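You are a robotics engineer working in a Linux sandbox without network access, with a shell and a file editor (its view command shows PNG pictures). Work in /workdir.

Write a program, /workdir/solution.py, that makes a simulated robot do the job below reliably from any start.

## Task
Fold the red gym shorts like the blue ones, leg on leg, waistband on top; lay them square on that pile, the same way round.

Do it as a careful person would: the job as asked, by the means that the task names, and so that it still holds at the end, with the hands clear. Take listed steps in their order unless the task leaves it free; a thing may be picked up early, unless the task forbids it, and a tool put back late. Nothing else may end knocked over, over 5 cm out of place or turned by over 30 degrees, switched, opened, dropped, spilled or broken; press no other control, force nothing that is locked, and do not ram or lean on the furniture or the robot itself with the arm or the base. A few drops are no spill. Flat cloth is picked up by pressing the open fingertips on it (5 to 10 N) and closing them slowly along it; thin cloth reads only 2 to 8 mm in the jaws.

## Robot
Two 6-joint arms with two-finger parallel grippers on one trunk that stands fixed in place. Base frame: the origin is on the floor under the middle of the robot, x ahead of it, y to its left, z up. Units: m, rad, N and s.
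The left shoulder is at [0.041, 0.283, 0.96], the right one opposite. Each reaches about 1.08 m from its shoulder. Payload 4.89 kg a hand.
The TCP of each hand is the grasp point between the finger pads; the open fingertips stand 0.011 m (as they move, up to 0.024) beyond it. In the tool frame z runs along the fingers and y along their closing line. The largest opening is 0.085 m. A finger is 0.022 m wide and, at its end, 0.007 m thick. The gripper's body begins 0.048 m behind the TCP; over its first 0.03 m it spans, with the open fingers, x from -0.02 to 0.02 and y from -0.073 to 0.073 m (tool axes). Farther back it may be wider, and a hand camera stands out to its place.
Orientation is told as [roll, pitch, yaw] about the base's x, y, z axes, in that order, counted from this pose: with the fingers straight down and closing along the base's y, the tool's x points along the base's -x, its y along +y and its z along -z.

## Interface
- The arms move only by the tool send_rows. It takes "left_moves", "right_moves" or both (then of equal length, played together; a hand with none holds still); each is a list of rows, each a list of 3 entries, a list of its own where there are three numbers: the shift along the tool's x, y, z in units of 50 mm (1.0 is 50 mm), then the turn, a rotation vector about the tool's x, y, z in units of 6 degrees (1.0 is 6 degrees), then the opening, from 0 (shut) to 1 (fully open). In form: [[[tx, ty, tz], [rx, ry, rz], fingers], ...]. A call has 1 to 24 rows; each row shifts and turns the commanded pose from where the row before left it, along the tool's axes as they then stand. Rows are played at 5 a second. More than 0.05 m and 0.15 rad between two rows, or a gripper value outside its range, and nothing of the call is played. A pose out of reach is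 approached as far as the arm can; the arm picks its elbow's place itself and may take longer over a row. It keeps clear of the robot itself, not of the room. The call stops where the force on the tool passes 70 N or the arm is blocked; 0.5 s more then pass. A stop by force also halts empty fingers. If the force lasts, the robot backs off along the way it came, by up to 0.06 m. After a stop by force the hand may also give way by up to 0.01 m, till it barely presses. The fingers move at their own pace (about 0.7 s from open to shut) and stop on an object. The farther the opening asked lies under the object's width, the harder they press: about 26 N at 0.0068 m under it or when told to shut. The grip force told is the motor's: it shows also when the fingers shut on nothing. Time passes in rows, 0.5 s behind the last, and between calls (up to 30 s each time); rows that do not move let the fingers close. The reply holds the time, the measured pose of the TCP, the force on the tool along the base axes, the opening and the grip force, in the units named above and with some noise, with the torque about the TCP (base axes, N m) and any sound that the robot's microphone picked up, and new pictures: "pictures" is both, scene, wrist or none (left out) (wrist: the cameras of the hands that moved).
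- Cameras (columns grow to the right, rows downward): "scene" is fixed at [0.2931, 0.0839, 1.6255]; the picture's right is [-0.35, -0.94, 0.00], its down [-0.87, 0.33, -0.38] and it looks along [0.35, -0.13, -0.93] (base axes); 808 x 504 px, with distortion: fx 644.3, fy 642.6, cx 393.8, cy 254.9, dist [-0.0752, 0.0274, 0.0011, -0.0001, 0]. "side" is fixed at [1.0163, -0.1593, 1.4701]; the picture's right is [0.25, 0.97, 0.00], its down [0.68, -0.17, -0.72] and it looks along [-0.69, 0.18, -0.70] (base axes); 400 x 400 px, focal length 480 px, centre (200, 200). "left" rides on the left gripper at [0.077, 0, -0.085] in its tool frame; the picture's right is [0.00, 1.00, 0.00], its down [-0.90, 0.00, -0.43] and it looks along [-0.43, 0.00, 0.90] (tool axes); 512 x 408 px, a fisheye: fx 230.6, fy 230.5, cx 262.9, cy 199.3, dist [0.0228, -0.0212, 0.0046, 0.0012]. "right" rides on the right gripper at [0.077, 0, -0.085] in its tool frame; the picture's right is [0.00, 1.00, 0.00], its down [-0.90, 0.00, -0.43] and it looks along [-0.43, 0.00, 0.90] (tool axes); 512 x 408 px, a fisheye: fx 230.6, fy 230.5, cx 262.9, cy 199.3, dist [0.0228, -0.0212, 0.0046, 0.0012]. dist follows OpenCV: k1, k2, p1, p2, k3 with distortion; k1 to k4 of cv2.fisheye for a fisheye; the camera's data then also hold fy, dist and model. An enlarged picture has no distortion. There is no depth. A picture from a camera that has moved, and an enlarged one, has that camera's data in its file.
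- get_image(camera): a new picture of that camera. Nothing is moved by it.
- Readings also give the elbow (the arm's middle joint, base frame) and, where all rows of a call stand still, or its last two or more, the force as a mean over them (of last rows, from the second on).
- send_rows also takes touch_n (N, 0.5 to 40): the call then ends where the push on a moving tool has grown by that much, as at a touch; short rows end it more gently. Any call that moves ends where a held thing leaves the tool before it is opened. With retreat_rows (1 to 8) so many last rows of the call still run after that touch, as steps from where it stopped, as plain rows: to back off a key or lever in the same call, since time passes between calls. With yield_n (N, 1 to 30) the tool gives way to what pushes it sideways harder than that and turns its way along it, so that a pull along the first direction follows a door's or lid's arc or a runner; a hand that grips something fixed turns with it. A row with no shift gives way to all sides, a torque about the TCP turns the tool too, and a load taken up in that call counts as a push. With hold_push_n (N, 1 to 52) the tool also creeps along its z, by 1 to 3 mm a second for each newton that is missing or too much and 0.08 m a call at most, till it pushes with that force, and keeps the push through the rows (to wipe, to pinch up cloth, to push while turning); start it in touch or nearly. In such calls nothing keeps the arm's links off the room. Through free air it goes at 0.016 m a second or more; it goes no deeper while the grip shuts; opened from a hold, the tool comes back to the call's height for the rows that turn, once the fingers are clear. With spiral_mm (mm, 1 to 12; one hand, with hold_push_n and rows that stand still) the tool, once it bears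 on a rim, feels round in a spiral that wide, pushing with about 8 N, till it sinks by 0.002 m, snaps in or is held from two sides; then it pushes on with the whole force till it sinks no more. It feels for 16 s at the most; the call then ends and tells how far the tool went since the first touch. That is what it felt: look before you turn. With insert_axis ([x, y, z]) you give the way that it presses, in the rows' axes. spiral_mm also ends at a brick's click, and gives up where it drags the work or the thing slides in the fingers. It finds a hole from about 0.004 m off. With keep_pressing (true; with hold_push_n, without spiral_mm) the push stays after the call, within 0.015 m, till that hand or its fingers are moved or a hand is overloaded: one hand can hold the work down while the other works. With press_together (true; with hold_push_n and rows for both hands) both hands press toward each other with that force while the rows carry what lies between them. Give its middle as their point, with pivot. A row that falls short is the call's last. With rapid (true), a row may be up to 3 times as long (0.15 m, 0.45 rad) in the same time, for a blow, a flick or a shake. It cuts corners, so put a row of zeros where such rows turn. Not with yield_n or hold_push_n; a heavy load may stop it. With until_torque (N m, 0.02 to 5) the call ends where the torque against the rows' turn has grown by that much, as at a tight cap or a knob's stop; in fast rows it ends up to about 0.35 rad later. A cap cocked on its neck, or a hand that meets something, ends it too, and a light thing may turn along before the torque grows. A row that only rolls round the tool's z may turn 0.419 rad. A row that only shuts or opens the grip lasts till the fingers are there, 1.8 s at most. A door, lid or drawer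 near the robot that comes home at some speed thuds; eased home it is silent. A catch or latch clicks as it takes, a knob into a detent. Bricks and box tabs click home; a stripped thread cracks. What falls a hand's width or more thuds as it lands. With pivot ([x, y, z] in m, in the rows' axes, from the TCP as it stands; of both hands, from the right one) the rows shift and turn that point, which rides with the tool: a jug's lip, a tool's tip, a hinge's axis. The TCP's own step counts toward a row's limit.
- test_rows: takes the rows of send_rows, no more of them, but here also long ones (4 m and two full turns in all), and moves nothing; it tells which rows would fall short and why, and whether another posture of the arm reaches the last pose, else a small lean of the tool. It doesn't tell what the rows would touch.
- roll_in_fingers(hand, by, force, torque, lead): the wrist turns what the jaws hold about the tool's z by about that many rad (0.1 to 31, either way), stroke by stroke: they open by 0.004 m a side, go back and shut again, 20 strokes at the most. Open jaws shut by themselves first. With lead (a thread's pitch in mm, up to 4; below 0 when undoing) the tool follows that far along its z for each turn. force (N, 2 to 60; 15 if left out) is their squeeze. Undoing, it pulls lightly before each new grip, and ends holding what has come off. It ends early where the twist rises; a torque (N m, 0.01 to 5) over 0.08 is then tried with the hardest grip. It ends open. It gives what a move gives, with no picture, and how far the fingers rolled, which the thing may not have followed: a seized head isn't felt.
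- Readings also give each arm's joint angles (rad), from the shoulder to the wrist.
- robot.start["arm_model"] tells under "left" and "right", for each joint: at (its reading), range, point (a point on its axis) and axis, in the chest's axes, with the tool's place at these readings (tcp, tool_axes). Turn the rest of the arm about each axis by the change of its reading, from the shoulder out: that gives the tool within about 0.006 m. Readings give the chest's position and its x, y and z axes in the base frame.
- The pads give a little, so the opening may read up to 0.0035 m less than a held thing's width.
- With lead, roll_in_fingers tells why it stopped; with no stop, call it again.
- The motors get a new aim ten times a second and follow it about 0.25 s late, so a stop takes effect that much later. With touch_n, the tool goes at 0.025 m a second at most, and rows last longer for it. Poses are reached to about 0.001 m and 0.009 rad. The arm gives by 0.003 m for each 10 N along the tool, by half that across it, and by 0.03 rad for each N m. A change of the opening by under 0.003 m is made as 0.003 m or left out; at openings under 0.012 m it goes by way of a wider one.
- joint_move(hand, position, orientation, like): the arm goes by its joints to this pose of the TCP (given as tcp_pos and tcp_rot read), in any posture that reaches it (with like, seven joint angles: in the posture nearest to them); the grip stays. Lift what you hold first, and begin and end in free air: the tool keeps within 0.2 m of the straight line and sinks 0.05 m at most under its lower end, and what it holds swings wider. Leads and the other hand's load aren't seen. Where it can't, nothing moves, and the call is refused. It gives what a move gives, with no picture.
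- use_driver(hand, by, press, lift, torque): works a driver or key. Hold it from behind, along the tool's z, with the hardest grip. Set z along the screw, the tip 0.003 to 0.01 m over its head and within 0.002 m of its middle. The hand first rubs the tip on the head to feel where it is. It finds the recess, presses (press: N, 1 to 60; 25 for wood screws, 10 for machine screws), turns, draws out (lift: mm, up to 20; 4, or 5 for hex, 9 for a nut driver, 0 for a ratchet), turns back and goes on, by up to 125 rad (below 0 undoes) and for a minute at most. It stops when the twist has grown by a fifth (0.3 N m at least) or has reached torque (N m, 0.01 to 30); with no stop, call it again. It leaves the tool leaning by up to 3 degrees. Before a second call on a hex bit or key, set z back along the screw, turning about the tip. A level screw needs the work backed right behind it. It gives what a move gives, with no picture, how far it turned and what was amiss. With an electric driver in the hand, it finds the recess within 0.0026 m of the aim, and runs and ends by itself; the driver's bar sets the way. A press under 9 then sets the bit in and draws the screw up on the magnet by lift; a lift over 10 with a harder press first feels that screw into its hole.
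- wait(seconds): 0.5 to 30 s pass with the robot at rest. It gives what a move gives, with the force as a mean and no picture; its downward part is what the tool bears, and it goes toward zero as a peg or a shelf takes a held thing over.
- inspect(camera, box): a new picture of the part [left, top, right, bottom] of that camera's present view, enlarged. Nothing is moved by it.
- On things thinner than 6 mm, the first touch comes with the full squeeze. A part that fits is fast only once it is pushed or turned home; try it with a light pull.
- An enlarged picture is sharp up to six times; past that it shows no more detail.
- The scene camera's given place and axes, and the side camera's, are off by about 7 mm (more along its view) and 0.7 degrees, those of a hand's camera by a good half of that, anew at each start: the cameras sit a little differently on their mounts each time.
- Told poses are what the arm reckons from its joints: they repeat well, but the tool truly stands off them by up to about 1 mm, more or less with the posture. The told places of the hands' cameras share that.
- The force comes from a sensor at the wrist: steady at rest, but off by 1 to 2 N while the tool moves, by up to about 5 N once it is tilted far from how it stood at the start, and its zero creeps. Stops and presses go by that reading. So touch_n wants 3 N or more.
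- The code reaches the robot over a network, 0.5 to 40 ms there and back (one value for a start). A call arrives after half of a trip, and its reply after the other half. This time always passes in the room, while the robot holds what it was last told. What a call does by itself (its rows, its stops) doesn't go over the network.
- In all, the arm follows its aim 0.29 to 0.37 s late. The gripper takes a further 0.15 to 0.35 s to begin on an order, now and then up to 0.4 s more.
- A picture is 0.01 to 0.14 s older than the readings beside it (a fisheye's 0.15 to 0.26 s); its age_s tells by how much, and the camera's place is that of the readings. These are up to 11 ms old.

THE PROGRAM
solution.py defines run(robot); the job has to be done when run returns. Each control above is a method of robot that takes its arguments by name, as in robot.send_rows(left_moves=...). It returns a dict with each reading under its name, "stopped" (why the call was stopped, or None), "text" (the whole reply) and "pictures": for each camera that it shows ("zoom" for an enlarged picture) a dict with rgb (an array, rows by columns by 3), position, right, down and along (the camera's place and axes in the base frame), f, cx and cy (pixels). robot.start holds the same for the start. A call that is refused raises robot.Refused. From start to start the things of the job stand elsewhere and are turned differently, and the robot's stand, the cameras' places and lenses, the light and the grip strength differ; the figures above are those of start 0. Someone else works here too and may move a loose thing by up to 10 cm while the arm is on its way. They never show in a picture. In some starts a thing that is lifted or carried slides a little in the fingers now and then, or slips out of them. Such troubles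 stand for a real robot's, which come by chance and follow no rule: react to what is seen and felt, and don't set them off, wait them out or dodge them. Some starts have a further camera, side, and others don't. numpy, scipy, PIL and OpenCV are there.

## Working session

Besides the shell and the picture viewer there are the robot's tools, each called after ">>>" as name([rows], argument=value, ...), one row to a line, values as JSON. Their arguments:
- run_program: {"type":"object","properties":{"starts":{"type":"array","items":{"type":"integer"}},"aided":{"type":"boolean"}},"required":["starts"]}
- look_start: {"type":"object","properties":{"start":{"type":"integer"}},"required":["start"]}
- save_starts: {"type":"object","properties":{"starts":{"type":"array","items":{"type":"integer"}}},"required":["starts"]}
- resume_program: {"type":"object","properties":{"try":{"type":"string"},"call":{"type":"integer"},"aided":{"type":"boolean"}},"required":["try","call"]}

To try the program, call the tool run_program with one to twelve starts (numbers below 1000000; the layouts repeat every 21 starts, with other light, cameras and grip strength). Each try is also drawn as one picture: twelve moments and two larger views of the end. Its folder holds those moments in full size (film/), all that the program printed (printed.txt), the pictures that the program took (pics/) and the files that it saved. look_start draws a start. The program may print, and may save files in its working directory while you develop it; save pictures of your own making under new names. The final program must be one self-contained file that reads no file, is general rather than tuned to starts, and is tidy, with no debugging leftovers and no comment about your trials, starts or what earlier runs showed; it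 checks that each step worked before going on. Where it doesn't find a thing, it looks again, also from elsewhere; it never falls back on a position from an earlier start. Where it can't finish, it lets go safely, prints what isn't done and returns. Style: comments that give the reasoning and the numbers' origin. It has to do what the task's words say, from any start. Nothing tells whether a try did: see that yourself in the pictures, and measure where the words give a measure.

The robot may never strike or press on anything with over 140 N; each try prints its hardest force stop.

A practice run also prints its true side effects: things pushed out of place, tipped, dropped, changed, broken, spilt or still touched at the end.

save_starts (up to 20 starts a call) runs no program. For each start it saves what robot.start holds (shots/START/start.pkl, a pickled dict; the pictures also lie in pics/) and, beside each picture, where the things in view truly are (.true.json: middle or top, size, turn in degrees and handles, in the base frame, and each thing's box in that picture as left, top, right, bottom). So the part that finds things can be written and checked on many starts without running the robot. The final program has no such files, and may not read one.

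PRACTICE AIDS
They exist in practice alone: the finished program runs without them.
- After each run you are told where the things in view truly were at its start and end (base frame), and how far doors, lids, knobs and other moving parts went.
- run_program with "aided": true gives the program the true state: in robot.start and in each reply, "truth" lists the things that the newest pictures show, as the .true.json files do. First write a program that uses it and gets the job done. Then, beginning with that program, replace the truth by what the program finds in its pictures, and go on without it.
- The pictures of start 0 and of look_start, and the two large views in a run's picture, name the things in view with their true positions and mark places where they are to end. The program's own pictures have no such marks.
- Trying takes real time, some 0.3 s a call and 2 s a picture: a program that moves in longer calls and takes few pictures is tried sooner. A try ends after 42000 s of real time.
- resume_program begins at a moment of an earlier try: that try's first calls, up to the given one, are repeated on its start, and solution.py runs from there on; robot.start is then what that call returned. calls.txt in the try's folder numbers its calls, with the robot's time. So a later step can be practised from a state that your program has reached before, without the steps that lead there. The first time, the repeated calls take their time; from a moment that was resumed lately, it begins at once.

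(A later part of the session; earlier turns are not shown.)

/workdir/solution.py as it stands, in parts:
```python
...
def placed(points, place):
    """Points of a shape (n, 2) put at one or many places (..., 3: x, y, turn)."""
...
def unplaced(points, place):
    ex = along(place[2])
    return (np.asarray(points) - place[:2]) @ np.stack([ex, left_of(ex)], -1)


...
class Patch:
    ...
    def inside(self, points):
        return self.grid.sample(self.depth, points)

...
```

```bash
cd /workdir && cat dev/tops.py && cat dev/lib0.py | head -60 && ls runs | tail -8 && ls runs/028* | head -30 && cat final.sh build.sh
```

```text
# tops.py run [starts]: top views in the pile's frame: last bare blue, red just laid, red at the very end
import cv2,glob,json,sys,numpy as np
sys.path.insert(0,'/workdir')
import final_v1 as S
from PIL import Image
def cam(p):
    c=json.load(open(p[:-4]+'.json'));c={k:(np.array(v) if isinstance(v,list) else v) for k,v in c.items()};c['rgb']=np.array(Image.open(p).convert('RGB'))
    c['ax']=np.stack([-0.43*c['along']-0.903*c['down'],c['right'],0.903*c['along']-0.43*c['down']],1);c['position']=c['position']+c['ax']@ERR['left' if 'left' in p else 'right'];return c
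ERR={}
def calib(ps):
    for h in('left','right'):
        ERR[h]=np.zeros(3);q=[p for p in ps if h in p][2:]
        for k in range(0,4,2):
            cs=[cam(p) for p in q[k:k+2]]
            if S.norm(cs[0]['position']-cs[1]['position'])>0.04 or cs[0]['right']@cs[1]['right']>-0.5: break
            g=S.Grid(cs[0]["position"][:2],0.5,0.002);vs=[S.TopView(c,g,0.77) for c in cs];both=g.depth(vs[0].clear&vs[1].clear);a,b=(S.Patch(v,v.red()) for v in vs)
            if min(a.area,b.area)<0.005: break
            rim=a.outline[g.sample(both,a.outline)>0.03]
            if len(rim)<60: break
            x=S.least_squares(lambda s:b.inside(rim+s),(0.001,0.001),loss='soft_l1',f_scale=0.002).x
            ERR[h][:2]+=np.linalg.solve(cs[0]['ax'][:2,:2]-cs[1]['ax'][:2,:2],x)
def draw(c,place,side,z,W=360):
    xs=np.linspace(0.07,-0.335,W);ys=np.linspace(0.149*side+0.2025,0.149*side-0.2025,W)
    P=S.placed(np.stack(np.meshgrid(xs,ys,indexing='ij'),-1).reshape(-1,2),place).reshape(W,W,2)
    u,v,_=S.project(c,np.dstack([P,np.full((W,W),z)]))
    return cv2.remap(c['rgb'],u.astype(np.float32),v.astype(np.float32),cv2.INTER_CUBIC)[...,::-1].copy(),lambda q:np.c_[(0.149*side+0.2025-q[:,1]),(0.07-q[:,0])]/0.405*(W-1)
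run=int(sys.argv[1]);ims=[]
for d in [f'runs/{run:03d}_start{s}' for s in sys.argv[2:]] or sorted(glob.glob(f'runs/{run:03d}_start*')):
    ps=[p for p in sorted(glob.glob(d+'/pics/*.png')) if 'left' in p or 'right' in p][::-1]
    reds=[];blue=None;calib(ps[::-1]);print({h:(e*1000).round(1) for h,e in ERR.items()})
    for p in ps[:14]:
        c=cam(p);m=c['position'][:2]+c['along'][:2]*(c['position'][2]-0.78)/-c['along'][2]
        g=S.Grid(m,0.6,0.002)
        v=S.TopView(c,g,0.786);b=S.Patch(v,v.blue())
        if b.area>0.055 and b.area<0.085 and b.whole:
            f={s:S.Fit(b,S.FOLDED*[1,s]) for s in(1,-1)};side=min(f,key=lambda s:f[s].mean)
            if f[side].mean<0.008: blue=(c,b,f[side].place,side,p);break
        v=S.TopView(c,g,0.798);r=S.Patch(v,v.red())
        if r.area>0.05 and r.whole: reds.append((c,r,p))
    if blue is None or not reds: print(d,'no');continue
    c,b,place,side,p=blue;bo=S.unplaced(b.outline,place)
    out=[]
    if '-b' in sys.argv or len(sys.argv)>2:
        im,px=draw(c,place,side,0.786);out.append(np.clip(im*1.6,0,255).astype(np.uint8))
    c2,r,p2=[x for x in reds if S.norm(x[1].middle-b.middle)<0.05][-1];im,px=draw(c2,place,side,0.798);cv2.polylines(im,[np.int32(px(bo)*16)],True,(255,255,0),1,cv2.LINE_AA,4);out.append(im)
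    ro=S.unplaced(r.outline,place);bey=np.r_[bo.min(0)-ro.min(0),ro.max(0)-bo.max(0)]
    print(d[-4:],p[-14:],p2[-14:],len(reds),'beyond fold,y-,waist,y+',(bey*1000).round(),'max out %.0f, max in %.0f'%(-b.inside(r.outline).min()*1000,-r.inside(b.outline).min()*1000))
    if len(sys.argv)>2:
        c3,r3,_=reds[0];f=S.Fit(r3,S.FOLDED*[1,side]);out.append(draw(c3,f.place,side,0.798)[0])
    for im in out: cv2.putText(im,d.split('start')[1],(4,16),0,0.6,(0,255,0),2)
    ims+=out
n=3 if len(sys.argv)>2 else 4
ims+=[ims[0]*0]*(-len(ims)%n)
cv2.imwrite('/tmp/a.png',np.vstack([np.hstack(ims[i:i+n]) for i in range(0,len(ims),n)]))
import numpy as np, time, cv2
from scipy.spatial.transform import Rotation as Rot, Slerp
R0=np.diag([-1.,1.,-1.])
def down(yaw,tilt=0.0):
    return Rot.from_euler('z',yaw).as_matrix()@Rot.from_euler('y',-tilt).as_matrix()@R0
class Bot:
    def __init__(s,robot):
        s.r=robot; s.last=robot.start; s.grip={h:(1.0 if robot.start[h+'_grip_width']>0.02 else 0.0) for h in('left','right')}
        s.t0=time.time()
    def pos(s,h): return np.array(s.last[h+'_tcp_pos'])
    def rot(s,h): return Rot.from_euler('xyz',s.last[h+'_tcp_rot']).as_matrix()@R0
    def send(s,**k):
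        s.last=s.r.send_rows(**k)
        if s.last['stopped']: print('stopped',s.last['stopped'])
        return s.last
    def rows(s,h,poses,grips):
        p,R=s.pos(h),s.rot(h);out=[]
        for (q,Q),g in zip(poses,grips):
            out.append([(R.T@(q-p)/0.05).tolist(),(Rot.from_matrix(R.T@Q).as_rotvec()/np.radians(6)).tolist(),float(g)])
            p,R=q,Q
        return out
    def move(s,step=0.045,turn=0.14,grip=None,**k):
        """left=/right= list of (pos,rot) waypoints"""
        hands={h:k.pop(h) for h in('left','right') if h in k}
        hands={h:([w] if isinstance(w,tuple) else w) for h,w in hands.items()}
        cur={h:(s.pos(h),s.rot(h)) for h in hands};path={h:[] for h in hands}
        for i in range(len(next(iter(hands.values())))):
            n=1;tg={}
            for h in hands:
                p,R=hands[h][i];p=np.array(p,float);R=cur[h][1] if R is None else R;tg[h]=(p,R)
                n=max(n,int(np.ceil(np.linalg.norm(p-cur[h][0])/step)),int(np.ceil(Rot.from_matrix(cur[h][1].T@R).magnitude()/turn)))
            for h in hands:
                rv=Rot.from_matrix(cur[h][1].T@tg[h][1]).as_rotvec()
                for j in range(1,n+1):
                    path[h].append((cur[h][0]+(tg[h][0]-cur[h][0])*j/n,cur[h][1]@Rot.from_rotvec(rv*j/n).as_matrix()))
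                cur[h]=tg[h]
        if grip is not None:
            for h in hands: s.grip[h]=grip
        N=len(next(iter(path.values())));pics=k.pop('pictures',None)
        for a in range(0,N,24):
            kw=dict(k)
            for h in hands:
                rr=s.rows(h,path[h][a:a+24],[s.grip[h]]*24)
                for r in rr:
                    m=np.linalg.norm(r[0]);lim=2.99 if k.get('rapid') else 0.998
                    if m>lim:r[0]=[x/m*lim for x in r[0]]
                    m=np.linalg.norm(r[1]);lim=4.2 if k.get('rapid') else 1.43
                    if m>lim:r[1]=[x/m*lim for x in r[1]]
                kw[h+'_moves']=rr
            if pics and a+24>=N: kw['pictures']=pics
            if s.send(**kw)['stopped']: break
        return s.last
    def fingers(s,hs,vals,**k):
        if isinstance(hs,str):hs=[hs]
        for h in hs:
            k[h+'_moves']=[[[0,0,0],[0,0,0],float(v)] for v in vals];s.grip[h]=vals[-1]
        return s.send(**k)
    def log(s,tag=''):
        L=s.last
        print(f"[{tag}] t={L['t']} wall={time.time()-s.t0:.0f}",*[f"{h[0]}:{L[h+'_tcp_pos']} F{L[h+'_contact_force']} w{L[h+'_grip_width']}" for h in('left','right')])
028_start2162
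028_start2163
028_start2164
028_start2165
028_start2166
028_start2168
028_start2172
028_start2174
runs/028_start2154:
calls.txt
film
film.png
pics
printed.txt
solution.py

runs/028_start2156:
calls.txt
film
film.png
pics
printed.txt
solution.py

runs/028_start2158:
calls.txt
film
film.png
pics
printed.txt
solution.py

runs/028_start2161:
calls.txt
film
film.png
pics
printed.txt
#!/bin/sh
cat src/0_head.py src/a_base.py src/b2_pattern.py src/b_bench.py src/c_open.py src/d_run.py | grep -v '# DEV$' > solution.py
#!/bin/sh
cat src/a_base.py src/b2_pattern.py src/b_bench.py src/c_open.py dev/rec.py dev/$1.py > solution.py
```

```bash
cd /workdir && sed -n 1120,1545p solution.py
```

```text
                self.setbacks += 1
                if self.setbacks > 1:
                    self.state = "heap"
                if not self.holders():
                    self.look(self.cloth.outline, 0.15)

    def step(self):
        if self.holders() or self.state == "heap":
            return self.shake_out()
        if self.state == "halved":
            return self.lay_on_pile()
        fit = Fit(self.cloth, OPEN)
        if fit.mean < 0.02:  # open shorts differ from their cut by 4 to 12 mm on average, doubled ones by 30 or more
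            return self.go_on_from_open(fit)
        # Spread by two corners they cover over half their area; less means that a leg is twisted.
        if self.state != "spread" or fit.cover < 0.52:
            return self.shake_out()
        waist = trailing_waist(self.cloth, self.place)
        if waist is not None:
            return self.spread_by_waist(waist)
        self.count["tail"] += 1
        return self.spread_by_tail() if self.count["tail"] % 4 else self.shake_out()

    def go_on_from_open(self, fit):
        """Fold the shorts if they lie smooth. Else hang them again, by the waist and by the legs in turn,
        and always by the legs if the waist is turned in (its corners are rounded by 0.02 m anyway).
        A small flaw that outlasts this is put up with."""
        within = 0.033 + 0.005 * max(self.count["waist"] - 1, 0)
        turned_in = -self.cloth.inside(fit.at(np.linspace((0, -WAIST), (0, WAIST), 9))).min()
        hung_twice = self.state == "open" and self.count["waist"] % 2 == 0
        if turned_in > within or (hung_twice and fit.worst > within):
            return self.spread_by_corners(*(fit.corner((-LENGTH, y * HEM), (-1, y)) for y in (1, -1)))
        if self.state != "open" or fit.worst > within:
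            return self.spread_by_waist([fit.corner((0, y * WAIST), (1, 0.7 * y)) for y in (-1, 1)])
        self.count["waist"] = 0
        return self.fold_legs(fit)

    def holders(self):
        return [hand for hand in HANDS if self.body.holds(hand)]

    def look(self, points, margin=0.05, height=0.004):
        self.cloth = self.bench.find(TopView.red, points, margin, height)
        return self.cloth

    # ---- holding and carrying

    def take(self, tries, turn=None, **manner):
        """Pinch the cloth. Each try is an opening and, for each hand, a point and a closing angle;
        only hands that have missed so far make the next try."""
        for opening, grips in tries:
            grips = {hand: grip for hand, grip in grips.items() if not self.body.holds(hand)}
            points, closing = ({hand: grip[k] for hand, grip in grips.items()} for k in (0, 1))
            if all(map(self.pinchable, points.values())):
                if self.bench.pinch(self.bench.stance(points, closing, turn), opening, **manner):
                    return
        holding = [hand for hand in tries[0][1] if self.body.holds(hand)]
        if holding:
            self.bench.let_go(holding)
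        raise Setback("the fingers did not get hold of the cloth")

    def pinchable(self, points):
        """Whether both fingertips would stand on the table or on the pile, and not astride the tray's rim."""
        return (self.bench.on_table(points) > 0.012) & (np.abs(self.bench.off_tray(points) + 0.01) > 0.035)

    def corner_tries(self, corners):
        """Closing along each corner's bisector, then wider, then wider and across it."""
        inward = {hand: self.cloth.inward(corner) for hand, corner in corners.items()}
        return [(opening, {hand: (corner + (opening / 2 + 0.012) * inward[hand], angle_of(inward[hand]) + turn)
                           for hand, corner in corners.items()})
                for opening, turn in ((PINCH_OPENING, 0.0), (0.06, 0.0), (0.06, np.pi / 2))]

    def carry(self, *stops, **options):
        """Move the hands that hold the cloth through these stops, and make sure they still hold it."""
        self.state, ways = "heap", {hand: [stop[hand] for stop in stops] for hand in stops[0]}
        if self.bench.clash(ways):
            raise Setback("the arms are in each other's way")
        self.body.move(ways, **options)
        if not all(self.body.holds(hand) for hand in ways):
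            raise Setback("the cloth slipped out of the fingers")
        if "touch_n" not in options and not self.bench.arrived(stops[-1]):
            raise Setback("the hands did not get to their goal")

    @staticmethod
    def abreast(place, side, span, x):
        return {hand: placed((x, side * SIDE[hand] * span / 2), place) for hand in HANDS}

    def over(self, points, height, lean=(0.0, 0.0)):
        """Both hands' poses over these points, turned as the line between them turns."""
        now = {hand: self.body.pose(hand) for hand in HANDS}
        turn = skew_of(points) - skew_of(now)
        return {hand: pose_at(points[hand], self.bench.top + height, now[hand][3] + turn, lean) for hand in HANDS}

    def wrist_turns(self, start, end):
        """How far each wrist rolls while the hands carry the cloth from one pair of points to the other."""
        turn = skew_of(end) - skew_of(start)
        return {hand: turn + arm.swivel(start[hand]) - arm.swivel(end[hand]) for hand, arm in self.body.arm.items()}

    def span(self):
        return norm(self.body.pose("left")[:3] - self.body.pose("right")[:3])

    def hang(self, end, height):
        """Lift the cloth and bring the hands over these points. The line between them turns on the
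        way without going slack."""
        now, stops = {hand: self.body.pose(hand)[:2] for hand in HANDS}, []
        for share in np.linspace(0, 1, 7):
            middle = (1 - share) * sum(now.values()) / 2 + share * sum(end.values()) / 2
            skew = (1 - share) * skew_of(now) + share * skew_of(end)
            half = norm(end["left"] - end["right"]) / 2 * along(np.pi / 2 + skew)
            stops.append(self.over({hand: middle + SIDE[hand] * half for hand in HANDS}, height))
        self.carry(*stops, settle=2)

    # ---- opening the shorts out

    def spread(self, place, side, widest, shape):
        """Hang the cloth between both hands, pull it taut, swing it out and lay it on the table."""
        start, height = SWING_END + SWING, 0.07 - shape[:, 0].min()
        self.hang(self.abreast(place, side, self.span(), start), height)
        # 5 N is twice the shorts' weight: enough to straighten the edge between the hands.
        self.carry(self.over(self.abreast(place, side, max(widest, self.span()), start), height), touch_n=5)
        swing = ((start - 0.03, height), (SWING_END, height), (SWING_END, height - 0.06), (-0.125, 0.09))
        draw = ((-0.06, 0.035), (-0.02, 0.013))  # slowly, or the cloth slides on and wrinkles when the hands stop
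        span = 0.98 * self.span()
        for way, speed in ((swing, SWING_SPEED), (draw, 0.15)):
            self.carry(*(self.over(self.abreast(place, side, span, x), z) for x, z in way), speed=speed)
        self.bench.let_go(HANDS)
        self.look(placed(shape, place))
        self.place = place

    def loose_corners(self, hand):
        """The cloth's corners that this hand can pinch, sharpest first."""
        corners = [point for point, _ in self.cloth.corners(widest=3.1)
                   if self.pinchable(point + 0.032 * self.cloth.inward(point)) and self.bench.spare(hand, point) > -0.02]
        if not corners:
            raise Setback("no corner of the shorts is within reach")
        return np.array(corners)

    def way_up(self, hand, spot):
        """Clears the way for one hand and returns it: up first, so that nothing is dragged, then over that spot."""
        bench, start, rest = self.bench, self.body.pose(hand), {OTHER[hand]: self.bench.rest(OTHER[hand])}
        if not bench.arrived(rest):
            bench.travel(rest)
        return [pose_at(start, max(start[2], bench.top + 0.4), start[3]), pose_at(spot, bench.top + HANG, start[3])]

    def trail(self, holder, taker):
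        """Hang the cloth from one hand and draw it out on the table, so that the corner that hung
        lowest lies bare at the far end; the taker pinches that corner."""
        bench, (length, low) = self.bench, (0.55, 0.09) if taker == holder else (0.46, 0.3)
        place, yaw = self.planner.trail(holder, taker, length), self.body.pose(holder)[3]
        self.carry(*({holder: pose} for pose in self.way_up(holder, placed((SWING, 0), place))), settle=2)
        self.carry(*({holder: pose_at(placed((x, 0), place), bench.top + height, yaw)}
                     for x, height in ((0, HANG), (0, HANG - 0.06), (length, low))), speed=SWING_SPEED)
        if taker == holder:
            bench.let_go([holder])
        view = bench.view(placed([(0, 0), (0.2, 0)], place), 0.14)
        tip = Patch(view, view.red())
        if tip.area < 0.005:
            raise Setback("the shorts' loose end is not to be seen")
        self.cloth = tip
        corners = self.loose_corners(taker)
        self.take(self.corner_tries({taker: corners[np.argmin(unplaced(corners, place)[:, 0])]}))

    def put_down(self):
        """Lower whatever is held onto the free table and let it go."""
        bench, holders = self.bench, self.holders()
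        if not holders:
            return
        spots = {hand: self.planner.trail(hand, hand, 0.0)[:2] for hand in holders}
        hand, spot = max(spots.items(), key=lambda choice: bench.room(choice[1]))
        bench.let_go([OTHER[hand]])
        way = self.way_up(hand, spot)
        self.body.move({hand: way}, settle=4)
        self.body.move({hand: [raised(way[-1], HOVER - HANG)]})
        bench.let_go([hand])
        self.look(spot, 0.35)

    def shake_out(self):
        """Whatever point the shorts hang from, a corner hangs lowest. Taking the lowest point twice
        gives two far corners, between which the shorts fall open."""
        if len(self.holders()) == 2 or self.setbacks > 1:
            self.put_down()
        if self.holders():
            hand = self.holders()[0]
            self.bench.let_go([OTHER[hand]])
        else:
            cramped = abs(self.bench.pushed - self.aside) > 0.03
            if cramped and self.setbacks < 2 and self.planner.way_is_free(self.cloth, self.aside):
                self.move_tray(self.aside)
            hand = self.bench.nearest_hand(self.cloth.middle)
            corners = self.loose_corners(hand)
            self.take(self.corner_tries({hand: corners[self.setbacks % len(corners)]}))
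            self.trail(hand, hand)
        self.trail(hand, OTHER[hand])
        self.spread(*self.planner.by_corners()[:2], 0.66, UPSIDE_DOWN)
        self.state = "spread"

    def spread_by_corners(self, one, other):
        hands, room = self.bench.share(one, other)
        if room < -0.01:
            return self.shake_out()
        place, side, _ = self.planner.by_corners()
        corners = dict(zip(hands, (one, other)))
        self.take(self.corner_tries(corners), self.wrist_turns(corners, self.abreast(place, side, 0.58, 0)))
        self.spread(place, side, 0.66, UPSIDE_DOWN)
        self.state = "spread"

    def spread_by_tail(self):
        """Shorts that were held by a waist corner and a hem corner trail the other hem corner, nearer
        to the waist. That one and the farther held corner are the two hems, below which the waist hangs free."""
        outline = self.cloth.outline
        own = unplaced(outline, self.place)
        tail = outline[np.argmin(own[:, 0])]
        held = [outline[np.argmax(own @ (0.5, side))] for side in (1, -1)]
        self.spread_by_corners(tail, max(held, key=lambda corner: norm(corner - tail)))

    def spread_by_waist(self, ends):
        hands, room = self.bench.share(*ends)
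        if room < -0.01:
            return self.shake_out()
        place, side, _ = self.planner.by_waist()
        corners, band = dict(zip(hands, ends)), unit(ends[1] - ends[0])
        down = left_of(band)  # the outline runs anticlockwise
        # Closing across the band pleats it lengthwise, which springs open again and leaves the corners square.
        tries = [(opening, {hand: (end + inset * way * band + (opening / 2 + 0.005) * down, angle_of(down))
                            for hand, end, way in zip(hands, ends, (1, -1))})
                 for opening, inset in ((0.036, 0.015), (0.05, 0.022), (0.06, 0.035))]
        self.take(tries, self.wrist_turns(corners, self.abreast(place, side, 2 * WAIST, 0)))
        self.spread(place, side, 2 * WAIST, OPEN)
        self.state = "open"
        self.count["waist"] += 1

    # ---- folding

    def fold_legs(self, fit):
        """Carry one side seam over onto the other. The hands rise and sink as far as they go across,
        so the cloth hangs plumb from them; at the top they look where the lower leg now lies."""
        bench, mirror = self.bench, np.array([1, self.bench.side])
        over = fit.way((0, bench.side))
        edges = [fit.edge(grip * mirror * [1, -1], (0, -bench.side)) for grip in SEAM_GRIPS]
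        costs = self.planner.fold_costs(fit.place[None])[..., 0]
        pull, hands = PULLS[np.argmin(costs) // 2], (HANDS, HANDS[::-1])[np.argmin(costs) % 2]
        # Shut in one row, with one finger outside the seam, the jaws gather a pleat thin enough to spring open.
        self.take([(PINCH_OPENING, {hand: (edge + inset * over, angle_of(over)) for hand, edge in zip(hands, edges)})
                   for inset in (0.012, 0.022)], pace=PINCH_OPENING)
        place, poses = fit.place - np.r_[pull * over, 0], np.array([self.body.pose(hand) for hand in hands])
        grips = unplaced(poses[:, :2], fit.place)
        # A pull ends short by what the pleats have taken up, and with the hem ahead by as much as the legs splay.
        lead = np.r_[0.03 * over, 0.18 * bench.side] * (pull > 0)
        starts, tops, widths = placed(grips, place + lead), placed(grips * [1, 0], place), np.abs(grips[:, 1])

        def stop(points, heights, slant=0.0, turn=0.0):
            return {hand: pose_at(point, bench.top + height, pose[3] + turn, -slant * along(angle_of(over) + turn))
                    for hand, point, height, pose in zip(hands, points, np.broadcast_to(heights, 2), poses)}

        drawn = [stop(poses[:, :2] - 0.01 * over, 0.02), stop(starts, 0.035, turn=lead[2])] if pull else []
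        self.carry(*drawn, stop((starts + tops) / 2, 0.62 * widths), stop(tops, widths - 0.015), speed=0.2, settle=1)
        # Let go, the edge in the jaws falls forward, and the loose hem farther than the waist.
        ends = self.lower_seam(fit, place, hands) - np.outer((0.021, 0.031), over)
        turn = wrap(angle_of(ends[1] - ends[0]) - angle_of(grips[1] - grips[0]) - place[2])
        ends = placed(grips - grips[0], np.r_[ends[0], place[2] + turn])
        for slant in (0.7, 0.45, 0.2, 0.0):  # the fingers end up pointing back along the cloth, if the other arm allows
            stops = [stop((tops + ends) / 2, 0.52 * widths, 0.8 * slant, turn / 2), stop(ends, 0.025, slant, turn)]
            if not bench.clash({hand: [stop[hand] for stop in stops] for hand in HANDS}):
                break
        self.carry(*stops, speed=0.2)
        bench.let_go(HANDS)
        half = Fit(self.look(placed(HALF * mirror, place), 0.07, 0.008), HALF * mirror, place + [0, 0, turn])
        self.count["legs"] += 1
        # Each 0.01 m by which one seam misses the other adds 2 % to the area that they cover.
        if half.worst > 0.025 + 0.005 * self.count["legs"] or half.cover > 1.04 + 0.015 * self.count["legs"]:
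            raise Setback("the legs do not lie on each other")
        if half.creased() > 0.03 + 0.015 * self.count["legs"]:  # the upper leg's edge alone makes up to 0.03
            raise Setback("the upper leg does not lie smooth")
        self.state, self.place = "halved", half.place

    def lower_seam(self, fit, place, hands):
        """The spots of the lower leg's seam that match those in the hands. That half of the shorts is
        expected at this place, but may have shifted and turned."""
        bench, mirror = self.bench, np.array([1, self.bench.side])
        grid = Grid(placed((-LENGTH / 2, bench.side * HIP), place), 0.35, 0.002)
        views = [TopView(bench.picture(hand), grid, bench.top + 0.004) for hand in hands]
        rim = np.vstack([view.red_rim() for view in views])
        rim = rim[bench.side * unplaced(rim, place)[:, 1] > 0.09]  # farther in, the hanging half may be in front

        def gaps(at):
            return np.clip(self.cloth.inside(fit.at(unplaced(rim, at))), -0.025, 0.025)

        if len(rim) > 100:  # a rough search comes first, as the seam alone would fit at several places
            steps = np.linspace(-1, 1, 9)
            near = place + np.stack(np.meshgrid(0.1 * steps, 0.1 * steps, 0.24 * steps), -1).reshape(-1, 3)
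            place = min(near, key=lambda at: np.abs(gaps(at)).mean())
            place = least_squares(gaps, place, loss="soft_l1", f_scale=0.003, x_scale=(1, 1, 4)).x

        def overhang(views, place, point, outward):
            found = (view.overhang(placed(point, place), placed(outward, place * [0, 0, 1])) for view in views)
            return next((far for far in found if far is not None and abs(far) < 0.04), 0.0)

        grips, band = SEAM_GRIPS * mirror, np.array([0, WAIST - 0.05]) * mirror
        across = [overhang(views[::order], place, grip, (0, bench.side)) for order, grip in zip((1, -1), grips)]
        up = overhang(views, place, band, (1, 0)) - overhang([self.cloth.view], fit.place, band * [1, -1], (1, 0))
        return placed(grips + np.c_[(up, up), across] * mirror, place)

    def slide(self, start, end):
        """Slide the halved shorts over the table as they lie: the fingertips grip cloth better than the table does."""
        shape, grips = HALF * [1, self.bench.side], SLIDE_GRIPS * [1, self.bench.side]
        end = np.r_[end[:2], start[2] + wrap(end[2] - start[2])]
        places = np.linspace(start, end, 6)
        hands = (HANDS, HANDS[::-1])[np.argmin(self.planner.grip_costs(places, [(grips, 0, 0.6)]).sum(1))]
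        paths = {}
        for hand, grip in zip(hands, grips):
            yaw = self.body.wound(hand, placed(grip, places[3]), places[3, 2], np.pi) - places[3, 2]
            paths[hand] = [pose_at(placed(grip, place), self.bench.top, yaw + place[2]) for place in places]
        self.state = "heap"
        if not self.bench.rub(paths, 5):
            raise Setback("the halved shorts could not be slid")
        half = Fit(self.look(placed(shape, end), height=0.008), shape, end)
        if half.worst > 0.035 + 0.005 * self.count["legs"]:
            raise Setback("sliding has rumpled the halved shorts")
        self.state, self.place = "halved", half.place

    def move_tray(self, pushed):
        """Push the tray, and see by what lies on it how far it went."""
        bench = self.bench
        covered = bench.off_tray(self.cloth.middle) < 0
        if not covered:
            bench.look_at_pile()
        pile, before, cloth = bench.pile, bench.pushed, self.cloth
        bench.push_tray(pushed)
        if covered:
            self.look(cloth.outline + (bench.pile - pile)[:2], height=ON_PILE)
            bench.pile = pile + np.r_[self.cloth.middle - cloth.middle, 0]
        else:
            bench.look_at_pile()
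            self.look(cloth.outline)
        bench.pushed = before + unplaced(bench.pile[:2], pile)[1]

    def bring_together(self):
        """Get both the halved shorts and the pile within reach of both hands."""
        for nudge in (0.01, 0.018, 0.03):  # a slide may fall short, and a small table may have no better place
            place, lay_at = self.planner.for_laying(self.cloth, self.place)
            if place is not None:
                self.slide(self.place, place)
            if abs(lay_at - self.bench.pushed) < 0.022:
                return self.bench.look_at_pile()
            if self.planner.way_is_free(self.cloth, lay_at, nudge):
                return self.move_tray(lay_at)
        raise Setback("the shorts lie in the tray's way")

    def lay_on_pile(self):
        """Lift the halved shorts by both ends of the cross fold, so that they fold by their own weight,
        and lay them on the pile with the legs leading: those end underneath, the waistband on top."""
        bench, mirror = self.bench, np.array([1, self.bench.side])
        self.bring_together()
        half = Fit(self.cloth, HALF * mirror, self.place)
        outward, up = half.way((0, bench.side)), half.way((1, 0))
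        # Hanging legs draw inward a little; a fold that runs 8 mm askew swings them out again.
        crotch = half.edge((0.03 - FLAP, 0), (0, -bench.side)) - 0.022 * up
        seam = half.edge((-FLAP, bench.side * HIP), (0, bench.side))
        hands = self.planner.cross_hands()
        # The lower leg's pleat lies inside the upper one's, so it takes a wide pinch to get it between the pads.
        tries = [(opening, {hand: (edge + inset * way * outward, half.place[2])
                            for hand, edge, way in zip(hands, (crotch, seam), (1, -1))})
                 for opening, inset in ((0.07, 0.025), (FULL_OPENING, 0.035))]
        place = np.r_[placed((-FLAP, bench.side * (HIP + TAUT) / 2), bench.pile), bench.pile[2] + np.pi]
        side = bench.side * SIDE[hands[0]]
        turn = self.wrist_turns(dict(zip(hands, (crotch, seam))), self.abreast(place, side, HIP, 0))
        self.take(tries, turn, force=10, layers=4)
        span = self.span() + TAUT
        self.hang(self.abreast(place, side, span, -FLAP - DRAG), PILE_HEIGHT + FLAP + 0.02)
        # The hands go forward as far as they sink, and tip the pleat in their jaws forward, the way it is to fall.
        way = ((0.06 - FLAP, FLAP - 0.09, 0.0), (-0.07, 0.04, 0.4), (-0.03, 0.022, 0.6))
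        self.carry(*(self.over(self.abreast(place, side, span, x), PILE_HEIGHT + height, -slant * along(place[2]))
                     for x, height, slant in way), speed=0.2)
        bench.let_go(HANDS)
        self.count["pile"] += 1
        self.check_pile(0.009 / self.count["pile"])  # a margin for the measure's own error, less with each new try
        self.state = "done"

    def check_pile(self, margin):
        """Make sure that the red shorts' edges and size are within 0.025 m of the pile's, that nothing
        sticks out by 0.015 m, that no corner is missing, and that the pile is still under them."""
        bench, mirror = self.bench, np.array([1, self.bench.side])
        cloth = self.look(placed(FOLDED * mirror, bench.pile), height=ON_PILE)
        own = unplaced(cloth.outline, bench.pile) * mirror
        # The blue shorts measure 0.317 by 0.278 m, which is 6 mm more all round than their outline shows.
        beyond = np.r_[FOLDED.min(0) - own.min(0), own.max(0) - FOLDED.max(0)] - 0.006
        larger = beyond[:2] + beyond[2:]
        fit = Fit(cloth, FOLDED * mirror, bench.pile)
        askew = FLAP * abs(fit.place[2] - bench.pile[2])
        off = max(-beyond.min(), np.abs(larger).max(), askew, fit.worst - 0.017)  # soft corners are rounded by that much
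        if off > 0.025 - margin or beyond.max() > 0.015 - margin / 3 or self.pile_shows():
            raise Setback("the shorts do not lie square on the pile")
        print(f"The shorts lie folded on the pile, each edge within {1000 * np.abs(beyond).max():.0f} mm of the pile's.")

    def pile_shows(self):
        """Whether blue is seen on the table more than 0.025 m beside the red shorts."""
        cloth = self.cloth
        beside = (-0.1 < cloth.depth) & (cloth.depth < -0.025)
        beside &= self.bench.on_table(cloth.grid.points()) > 0.03  # drawn at the pile's height, its edge comes that near
        return (cloth.view.blue() & beside).sum() * cloth.grid.cell ** 2 > 0.001

    def tidy_up(self):
        """Leave the hands empty and clear, and the tray where it stood."""
        bench = self.bench
        for _ in range(3):
            try:
                self.put_down()
                if abs(bench.pushed) > 0.015:
                    self.move_tray(0.0)
            except (Setback, Failed) as trouble:
                print(f"While tidying up: {trouble}.")
        if abs(bench.pushed) > 0.04:
            print("Not done: the tray is not back where it stood.")
        if self.state == "done" and self.pile_shows():
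            print("Not done: the shorts have shifted on the pile.")
        self.body.opening.update(dict.fromkeys(HANDS, FULL_OPENING))
        bench.travel({hand: bench.rest(hand) for hand in HANDS})


def run(robot):
    job = Job(robot)
    try:
        job.do()
    except (Failed, Setback) as trouble:
        print(f"Not done: the red shorts do not lie folded on the pile, as {trouble}.")
    finally:
        job.tidy_up()
```

```bash
cd /workdir && sed -e 's/^    if len(sys.argv)>2:$/    if False:/' dev/tops.py > dev/tops2.py && python - <<'E'
s=open('/workdir/dev/tops2.py').read()
add='''
    def g_(x): return b.inside(S.placed(r.outline-r.middle,np.r_[r.middle+x[:2],x[2]]))
    x=S.least_squares(g_,[0.001,0.001,0.001],loss='soft_l1',f_scale=0.003,x_scale=(1,1,5)).x
    gg=-g_(x);w=S.unplaced(r.outline[np.argmax(gg)],place)*[1,side];w2=S.unplaced(r.outline[np.argmin(b.inside(r.outline))],place)*[1,side]
    print('   >>',d[-4:],'shift',(x[:2]*1000).round(),'turn %.1f deg'%np.degrees(x[2]),'size',((bey[:2]+bey[2:])*1000).round(),'own-shape stick-out %.0f'%(gg.max()*1000),'at',(w*1000).round(),'| past blue %.0f'%(-b.inside(r.outline).min()*1000),'at',(w2*1000).round())
'''
s=s.replace("    if False:",add.lstrip('\n')+"    if False:")
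open('/workdir/dev/tops2.py','w').write(s)
E
python dev/tops2.py 27 2>&1 | grep '>>'; python dev/tops2.py 28 2>&1 | grep '>>'; grep -n -A8 "^FOLDED" solution.py; grep -n -B12 "^FOLDED" solution.py
```

```text
   >> 2134 shift [ 1. -3.] turn 0.7 deg size [ 8. 12.] own-shape stick-out 8 at [-62. 217.] | past blue 8 at [-61. 213.]
   >> 2136 shift [ 5. -5.] turn 0.7 deg size [17.  3.] own-shape stick-out 8 at [-272.  214.] | past blue 14 at [-64. 295.]
   >> 2137 shift [-2. -2.] turn -0.6 deg size [19. 23.] own-shape stick-out 15 at [ 14. 119.] | past blue 14 at [  0. -17.]
   >> 2138 shift [ 2. -4.] turn 1.1 deg size [18.  0.] own-shape stick-out 10 at [-59. 252.] | past blue 13 at [-65. 291.]
   >> 2139 shift [-1. -3.] turn 1.3 deg size [20.  0.] own-shape stick-out 13 at [ 16. 115.] | past blue 13 at [16. 99.]
   >> 2154 shift [ 5. -6.] turn 1.5 deg size [14.  9.] own-shape stick-out 14 at [-68. 302.] | past blue 18 at [-26. 204.]
   >> 2156 shift [-2.  1.] turn -1.0 deg size [15.  7.] own-shape stick-out 16 at [-58. 295.] | past blue 19 at [-58. 295.]
   >> 2158 shift [ 0. -3.] turn 0.4 deg size [20. 16.] own-shape stick-out 15 at [ 15. 141.] | past blue 16 at [ 15. 141.]
   >> 2161 shift [-11.  -6.] turn -0.6 deg size [ 8. 11.] own-shape stick-out 12 at [-252.    2.] | past blue 22 at [-258.  292.]
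   >> 2162 shift [ 3. -4.] turn -2.1 deg size [ 8. 12.] own-shape stick-out 15 at [-58. 292.] | past blue 21 at [-61. 294.]
   >> 2163 shift [-5. -1.] turn -2.3 deg size [ 2. 19.] own-shape stick-out 17 at [-256.  299.] | past blue 23 at [-256.  299.]
   >> 2164 shift [ 1. -7.] turn 0.7 deg size [23.  9.] own-shape stick-out 11 at [-59. 282.] | past blue 12 at [15. 26.]
   >> 2165 shift [ 6. -6.] turn -0.0 deg size [10.  3.] own-shape stick-out 6 at [-58. 224.] | past blue 11 at [-58. 220.]
   >> 2166 shift [-3. -1.] turn -1.3 deg size [19. 14.] own-shape stick-out 15 at [ 13. 156.] | past blue 13 at [-193.  300.]
   >> 2168 shift [-2. -0.] turn -2.3 deg size [11.  6.] own-shape stick-out 10 at [ 4. -1.] | past blue 9 at [-64. 285.]
   >> 2172 shift [ 4. -5.] turn 1.0 deg size [19.  3.] own-shape stick-out 10 at [-274.  231.] | past blue 14 at [17. 13.]
   >> 2174 shift [ 2. -4.] turn 0.8 deg size [22. 12.] own-shape stick-out 12 at [17. 81.] | past blue 14 at [17. 76.]
468:FOLDED = np.array([(0, 0), (0, WAIST), (-BAND, 0.192), (LENGTH - 2 * FLAP, 0.208), (LENGTH - 2 * FLAP, HEM),
469-                   (-FLAP, HIP), (-FLAP, 0)])
470-
471-
472-class Fit:
473-    """A shape laid over a patch as well as it goes: its place and how far the outlines differ."""
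474-
475-    def __init__(self, patch, shape, guess=None):
476-        self.patch, self.shape = patch, shape
456-        return None
457-
458-
459-# ---------------------------------------------------------------- the shorts' cut
460-
461-# Measured on the flat shorts. In their own frame the middle of the waist is the origin and the legs run along -x.
462-WAIST, HEM, LENGTH, RISE = 0.188, 0.298, 0.462, 0.283  # half widths; lengths to the hems and to the crotch
463-BAND = 0.04  # the waistband's stitch line runs this far from the edge, a hem's only 0.025 m
464-FLAP, HIP = 0.265, 0.27  # on the blue shorts: from the waist to the cross fold, and the width there
465-HALF = np.array([(0, 0), (0, WAIST), (-BAND, 0.192), (-0.09, 0.22), (-0.16, 0.248), (-FLAP, HIP), (-LENGTH, HEM),
466-                 (-LENGTH, 0.056), (-0.305, 0.018), (-RISE, 0)])
467-OPEN = np.vstack([HALF, HALF[-2:0:-1] * [1, -1]])
468:FOLDED = np.array([(0, 0), (0, WAIST), (-BAND, 0.192), (LENGTH - 2 * FLAP, 0.208), (LENGTH - 2 * FLAP, HEM),
```

View /tmp/a.png

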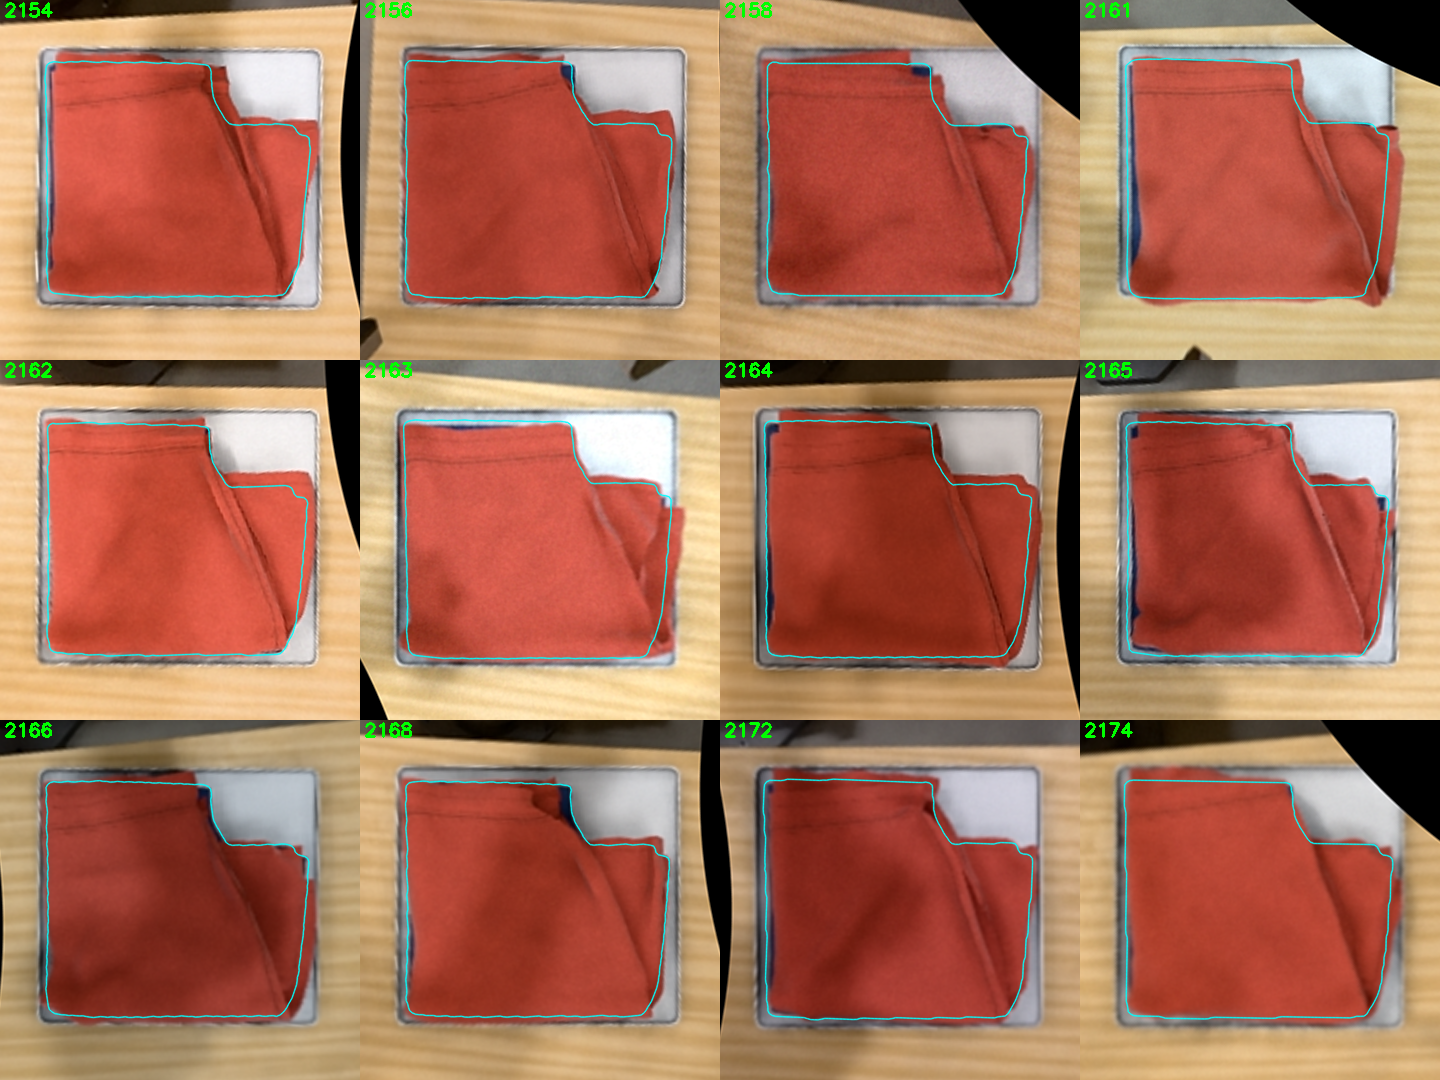

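```bash
cd /workdir && for d in runs/027_start* runs/028_start*; do echo "$d $(cmp -s $d/solution.py solution.py && echo same || echo DIFF) pics=$(ls $d/pics 2>/dev/null | grep -c png) | $(tail -n 2 $d/printed.txt 2>/dev/null | tr '\n' ' ' | cut -c1-170)"; done; ls runs | grep 2149; python dev/tops2.py 27 2>&1 | grep -v left\'
```

```text
runs/027_start2133 same pics=35 | Going back a step: the cloth slipped out of the fingers. 
runs/027_start2134 same pics=39 | Going back a step: the upper leg does not lie smooth. The shorts lie folded on the pile, each edge within 3 mm of the pile's. 
runs/027_start2135 same pics=33 | Going back a step: no corner of the shorts is within reach. Going back a step: no corner of the shorts is within reach. 
runs/027_start2136 same pics=30 | The shorts lie folded on the pile, each edge within 9 mm of the pile's. 
runs/027_start2137 same pics=33 | Going back a step: the shorts do not lie square on the pile. 
runs/027_start2138 same pics=33 | Going back a step: the cloth slipped out of the fingers. The shorts lie folded on the pile, each edge within 8 mm of the pile's. 
runs/027_start2139 same pics=33 | The shorts lie folded on the pile, each edge within 10 mm of the pile's. 
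runs/027_start2140 same pics=34 | Going back a step: the upper leg does not lie smooth. Going back a step: no corner of the shorts is within reach. 
runs/027_start2141 same pics=35 | Going back a step: the upper leg does not lie smooth. 
runs/027_start2144 same pics=37 | Going back a step: the hands did not get to their goal. 
runs/027_start2145 same pics=35 | Going back a step: the legs do not lie on each other. 
runs/027_start2149 same pics=33 | The shorts lie folded on the pile, each edge within 10 mm of the pile's. 
runs/028_start2154 same pics=33 | Going back a step: the cloth slipped out of the fingers. The shorts lie folded on the pile, each edge within 7 mm of the pile's. 
runs/028_start2156 same pics=49 | Going back a step: the shorts do not lie square on the pile. The shorts lie folded on the pile, each edge within 5 mm of the pile's. 
runs/028_start2158 same pics=36 | Going back a step: the legs do not lie on each other. The shorts lie folded on the pile, each edge within 8 mm of the pile's. 
runs/028_start2161 same pics=31 | Going back a step: the cloth slipped out of the fingers. The shorts lie folded on the pile, each edge within 8 mm of the pile's. 
runs/028_start2162 same pics=31 | The shorts lie folded on the pile, each edge within 5 mm of the pile's. 
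runs/028_start2163 same pics=28 | The shorts lie folded on the pile, each edge within 7 mm of the pile's. 
runs/028_start2164 same pics=33 | Going back a step: the cloth slipped out of the fingers. The shorts lie folded on the pile, each edge within 8 mm of the pile's. 
runs/028_start2165 same pics=56 | Going back a step: the shorts do not lie square on the pile. The shorts lie folded on the pile, each edge within 8 mm of the pile's. 
runs/028_start2166 same pics=30 | The shorts lie folded on the pile, each edge within 7 mm of the pile's. 
runs/028_start2168 same pics=32 | The shorts lie folded on the pile, each edge within 9 mm of the pile's. 
runs/028_start2172 same pics=33 | The shorts lie folded on the pile, each edge within 11 mm of the pile's. 
runs/028_start2174 same pics=30 | The shorts lie folded on the pile, each edge within 12 mm of the pile's. 
027_start2149
runs/027_start2133 no
2134 s/191_left.png s/203_left.png 2 beyond fold,y-,waist,y+ [4. 6. 4. 6.] max out 8, max in 7
   >> 2134 shift [ 1. -3.] turn 0.7 deg size [ 8. 12.] own-shape stick-out 8 at [-62. 217.] | past blue 8 at [-61. 213.]
runs/027_start2135 no
2136 s/122_left.png s/135_left.png 2 beyond fold,y-,waist,y+ [ 5.  8. 12. -5.] max out 14, max in 8
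   >> 2136 shift [ 5. -5.] turn 0.7 deg size [17.  3.] own-shape stick-out 8 at [-272.  214.] | past blue 14 at [-64. 295.]
2137 s/107_left.png s/122_left.png 6 beyond fold,y-,waist,y+ [ 7.  9. 13. 14.] max out 14, max in 8
   >> 2137 shift [-2. -2.] turn -0.6 deg size [19. 23.] own-shape stick-out 15 at [ 14. 119.] | past blue 14 at [  0. -17.]
2138 s/161_left.png s/172_left.png 2 beyond fold,y-,waist,y+ [ 6.  0. 12.  0.] max out 13, max in 7
   >> 2138 shift [ 2. -4.] turn 1.1 deg size [18.  0.] own-shape stick-out 10 at [-59. 252.] | past blue 13 at [-65. 291.]
2139 s/142_left.png s/155_left.png 3 beyond fold,y-,waist,y+ [ 7. -1. 12.  1.] max out 13, max in 9
   >> 2139 shift [-1. -3.] turn 1.3 deg size [20.  0.] own-shape stick-out 13 at [ 16. 115.] | past blue 13 at [16. 99.]
runs/027_start2140 no
Traceback (most recent call last):
  File "/workdir/dev/tops2.py", line 45, in <module>
    c2,r,p2=[x for x in reds if S.norm(x[1].middle-b.middle)<0.05][-1];im,px=draw(c2,place,side,0.798);cv2.polylines(im,[np.int32(px(bo)*16)],True,(255,255,0),1,cv2.LINE_AA,4);out.append(im)
            ~~~~~~~~~~~~~~~~~~~~~~~~~~~~~~~~~~~~~~~~~~~~~~~~~~~~~~^^^^
IndexError: list index out of range
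```

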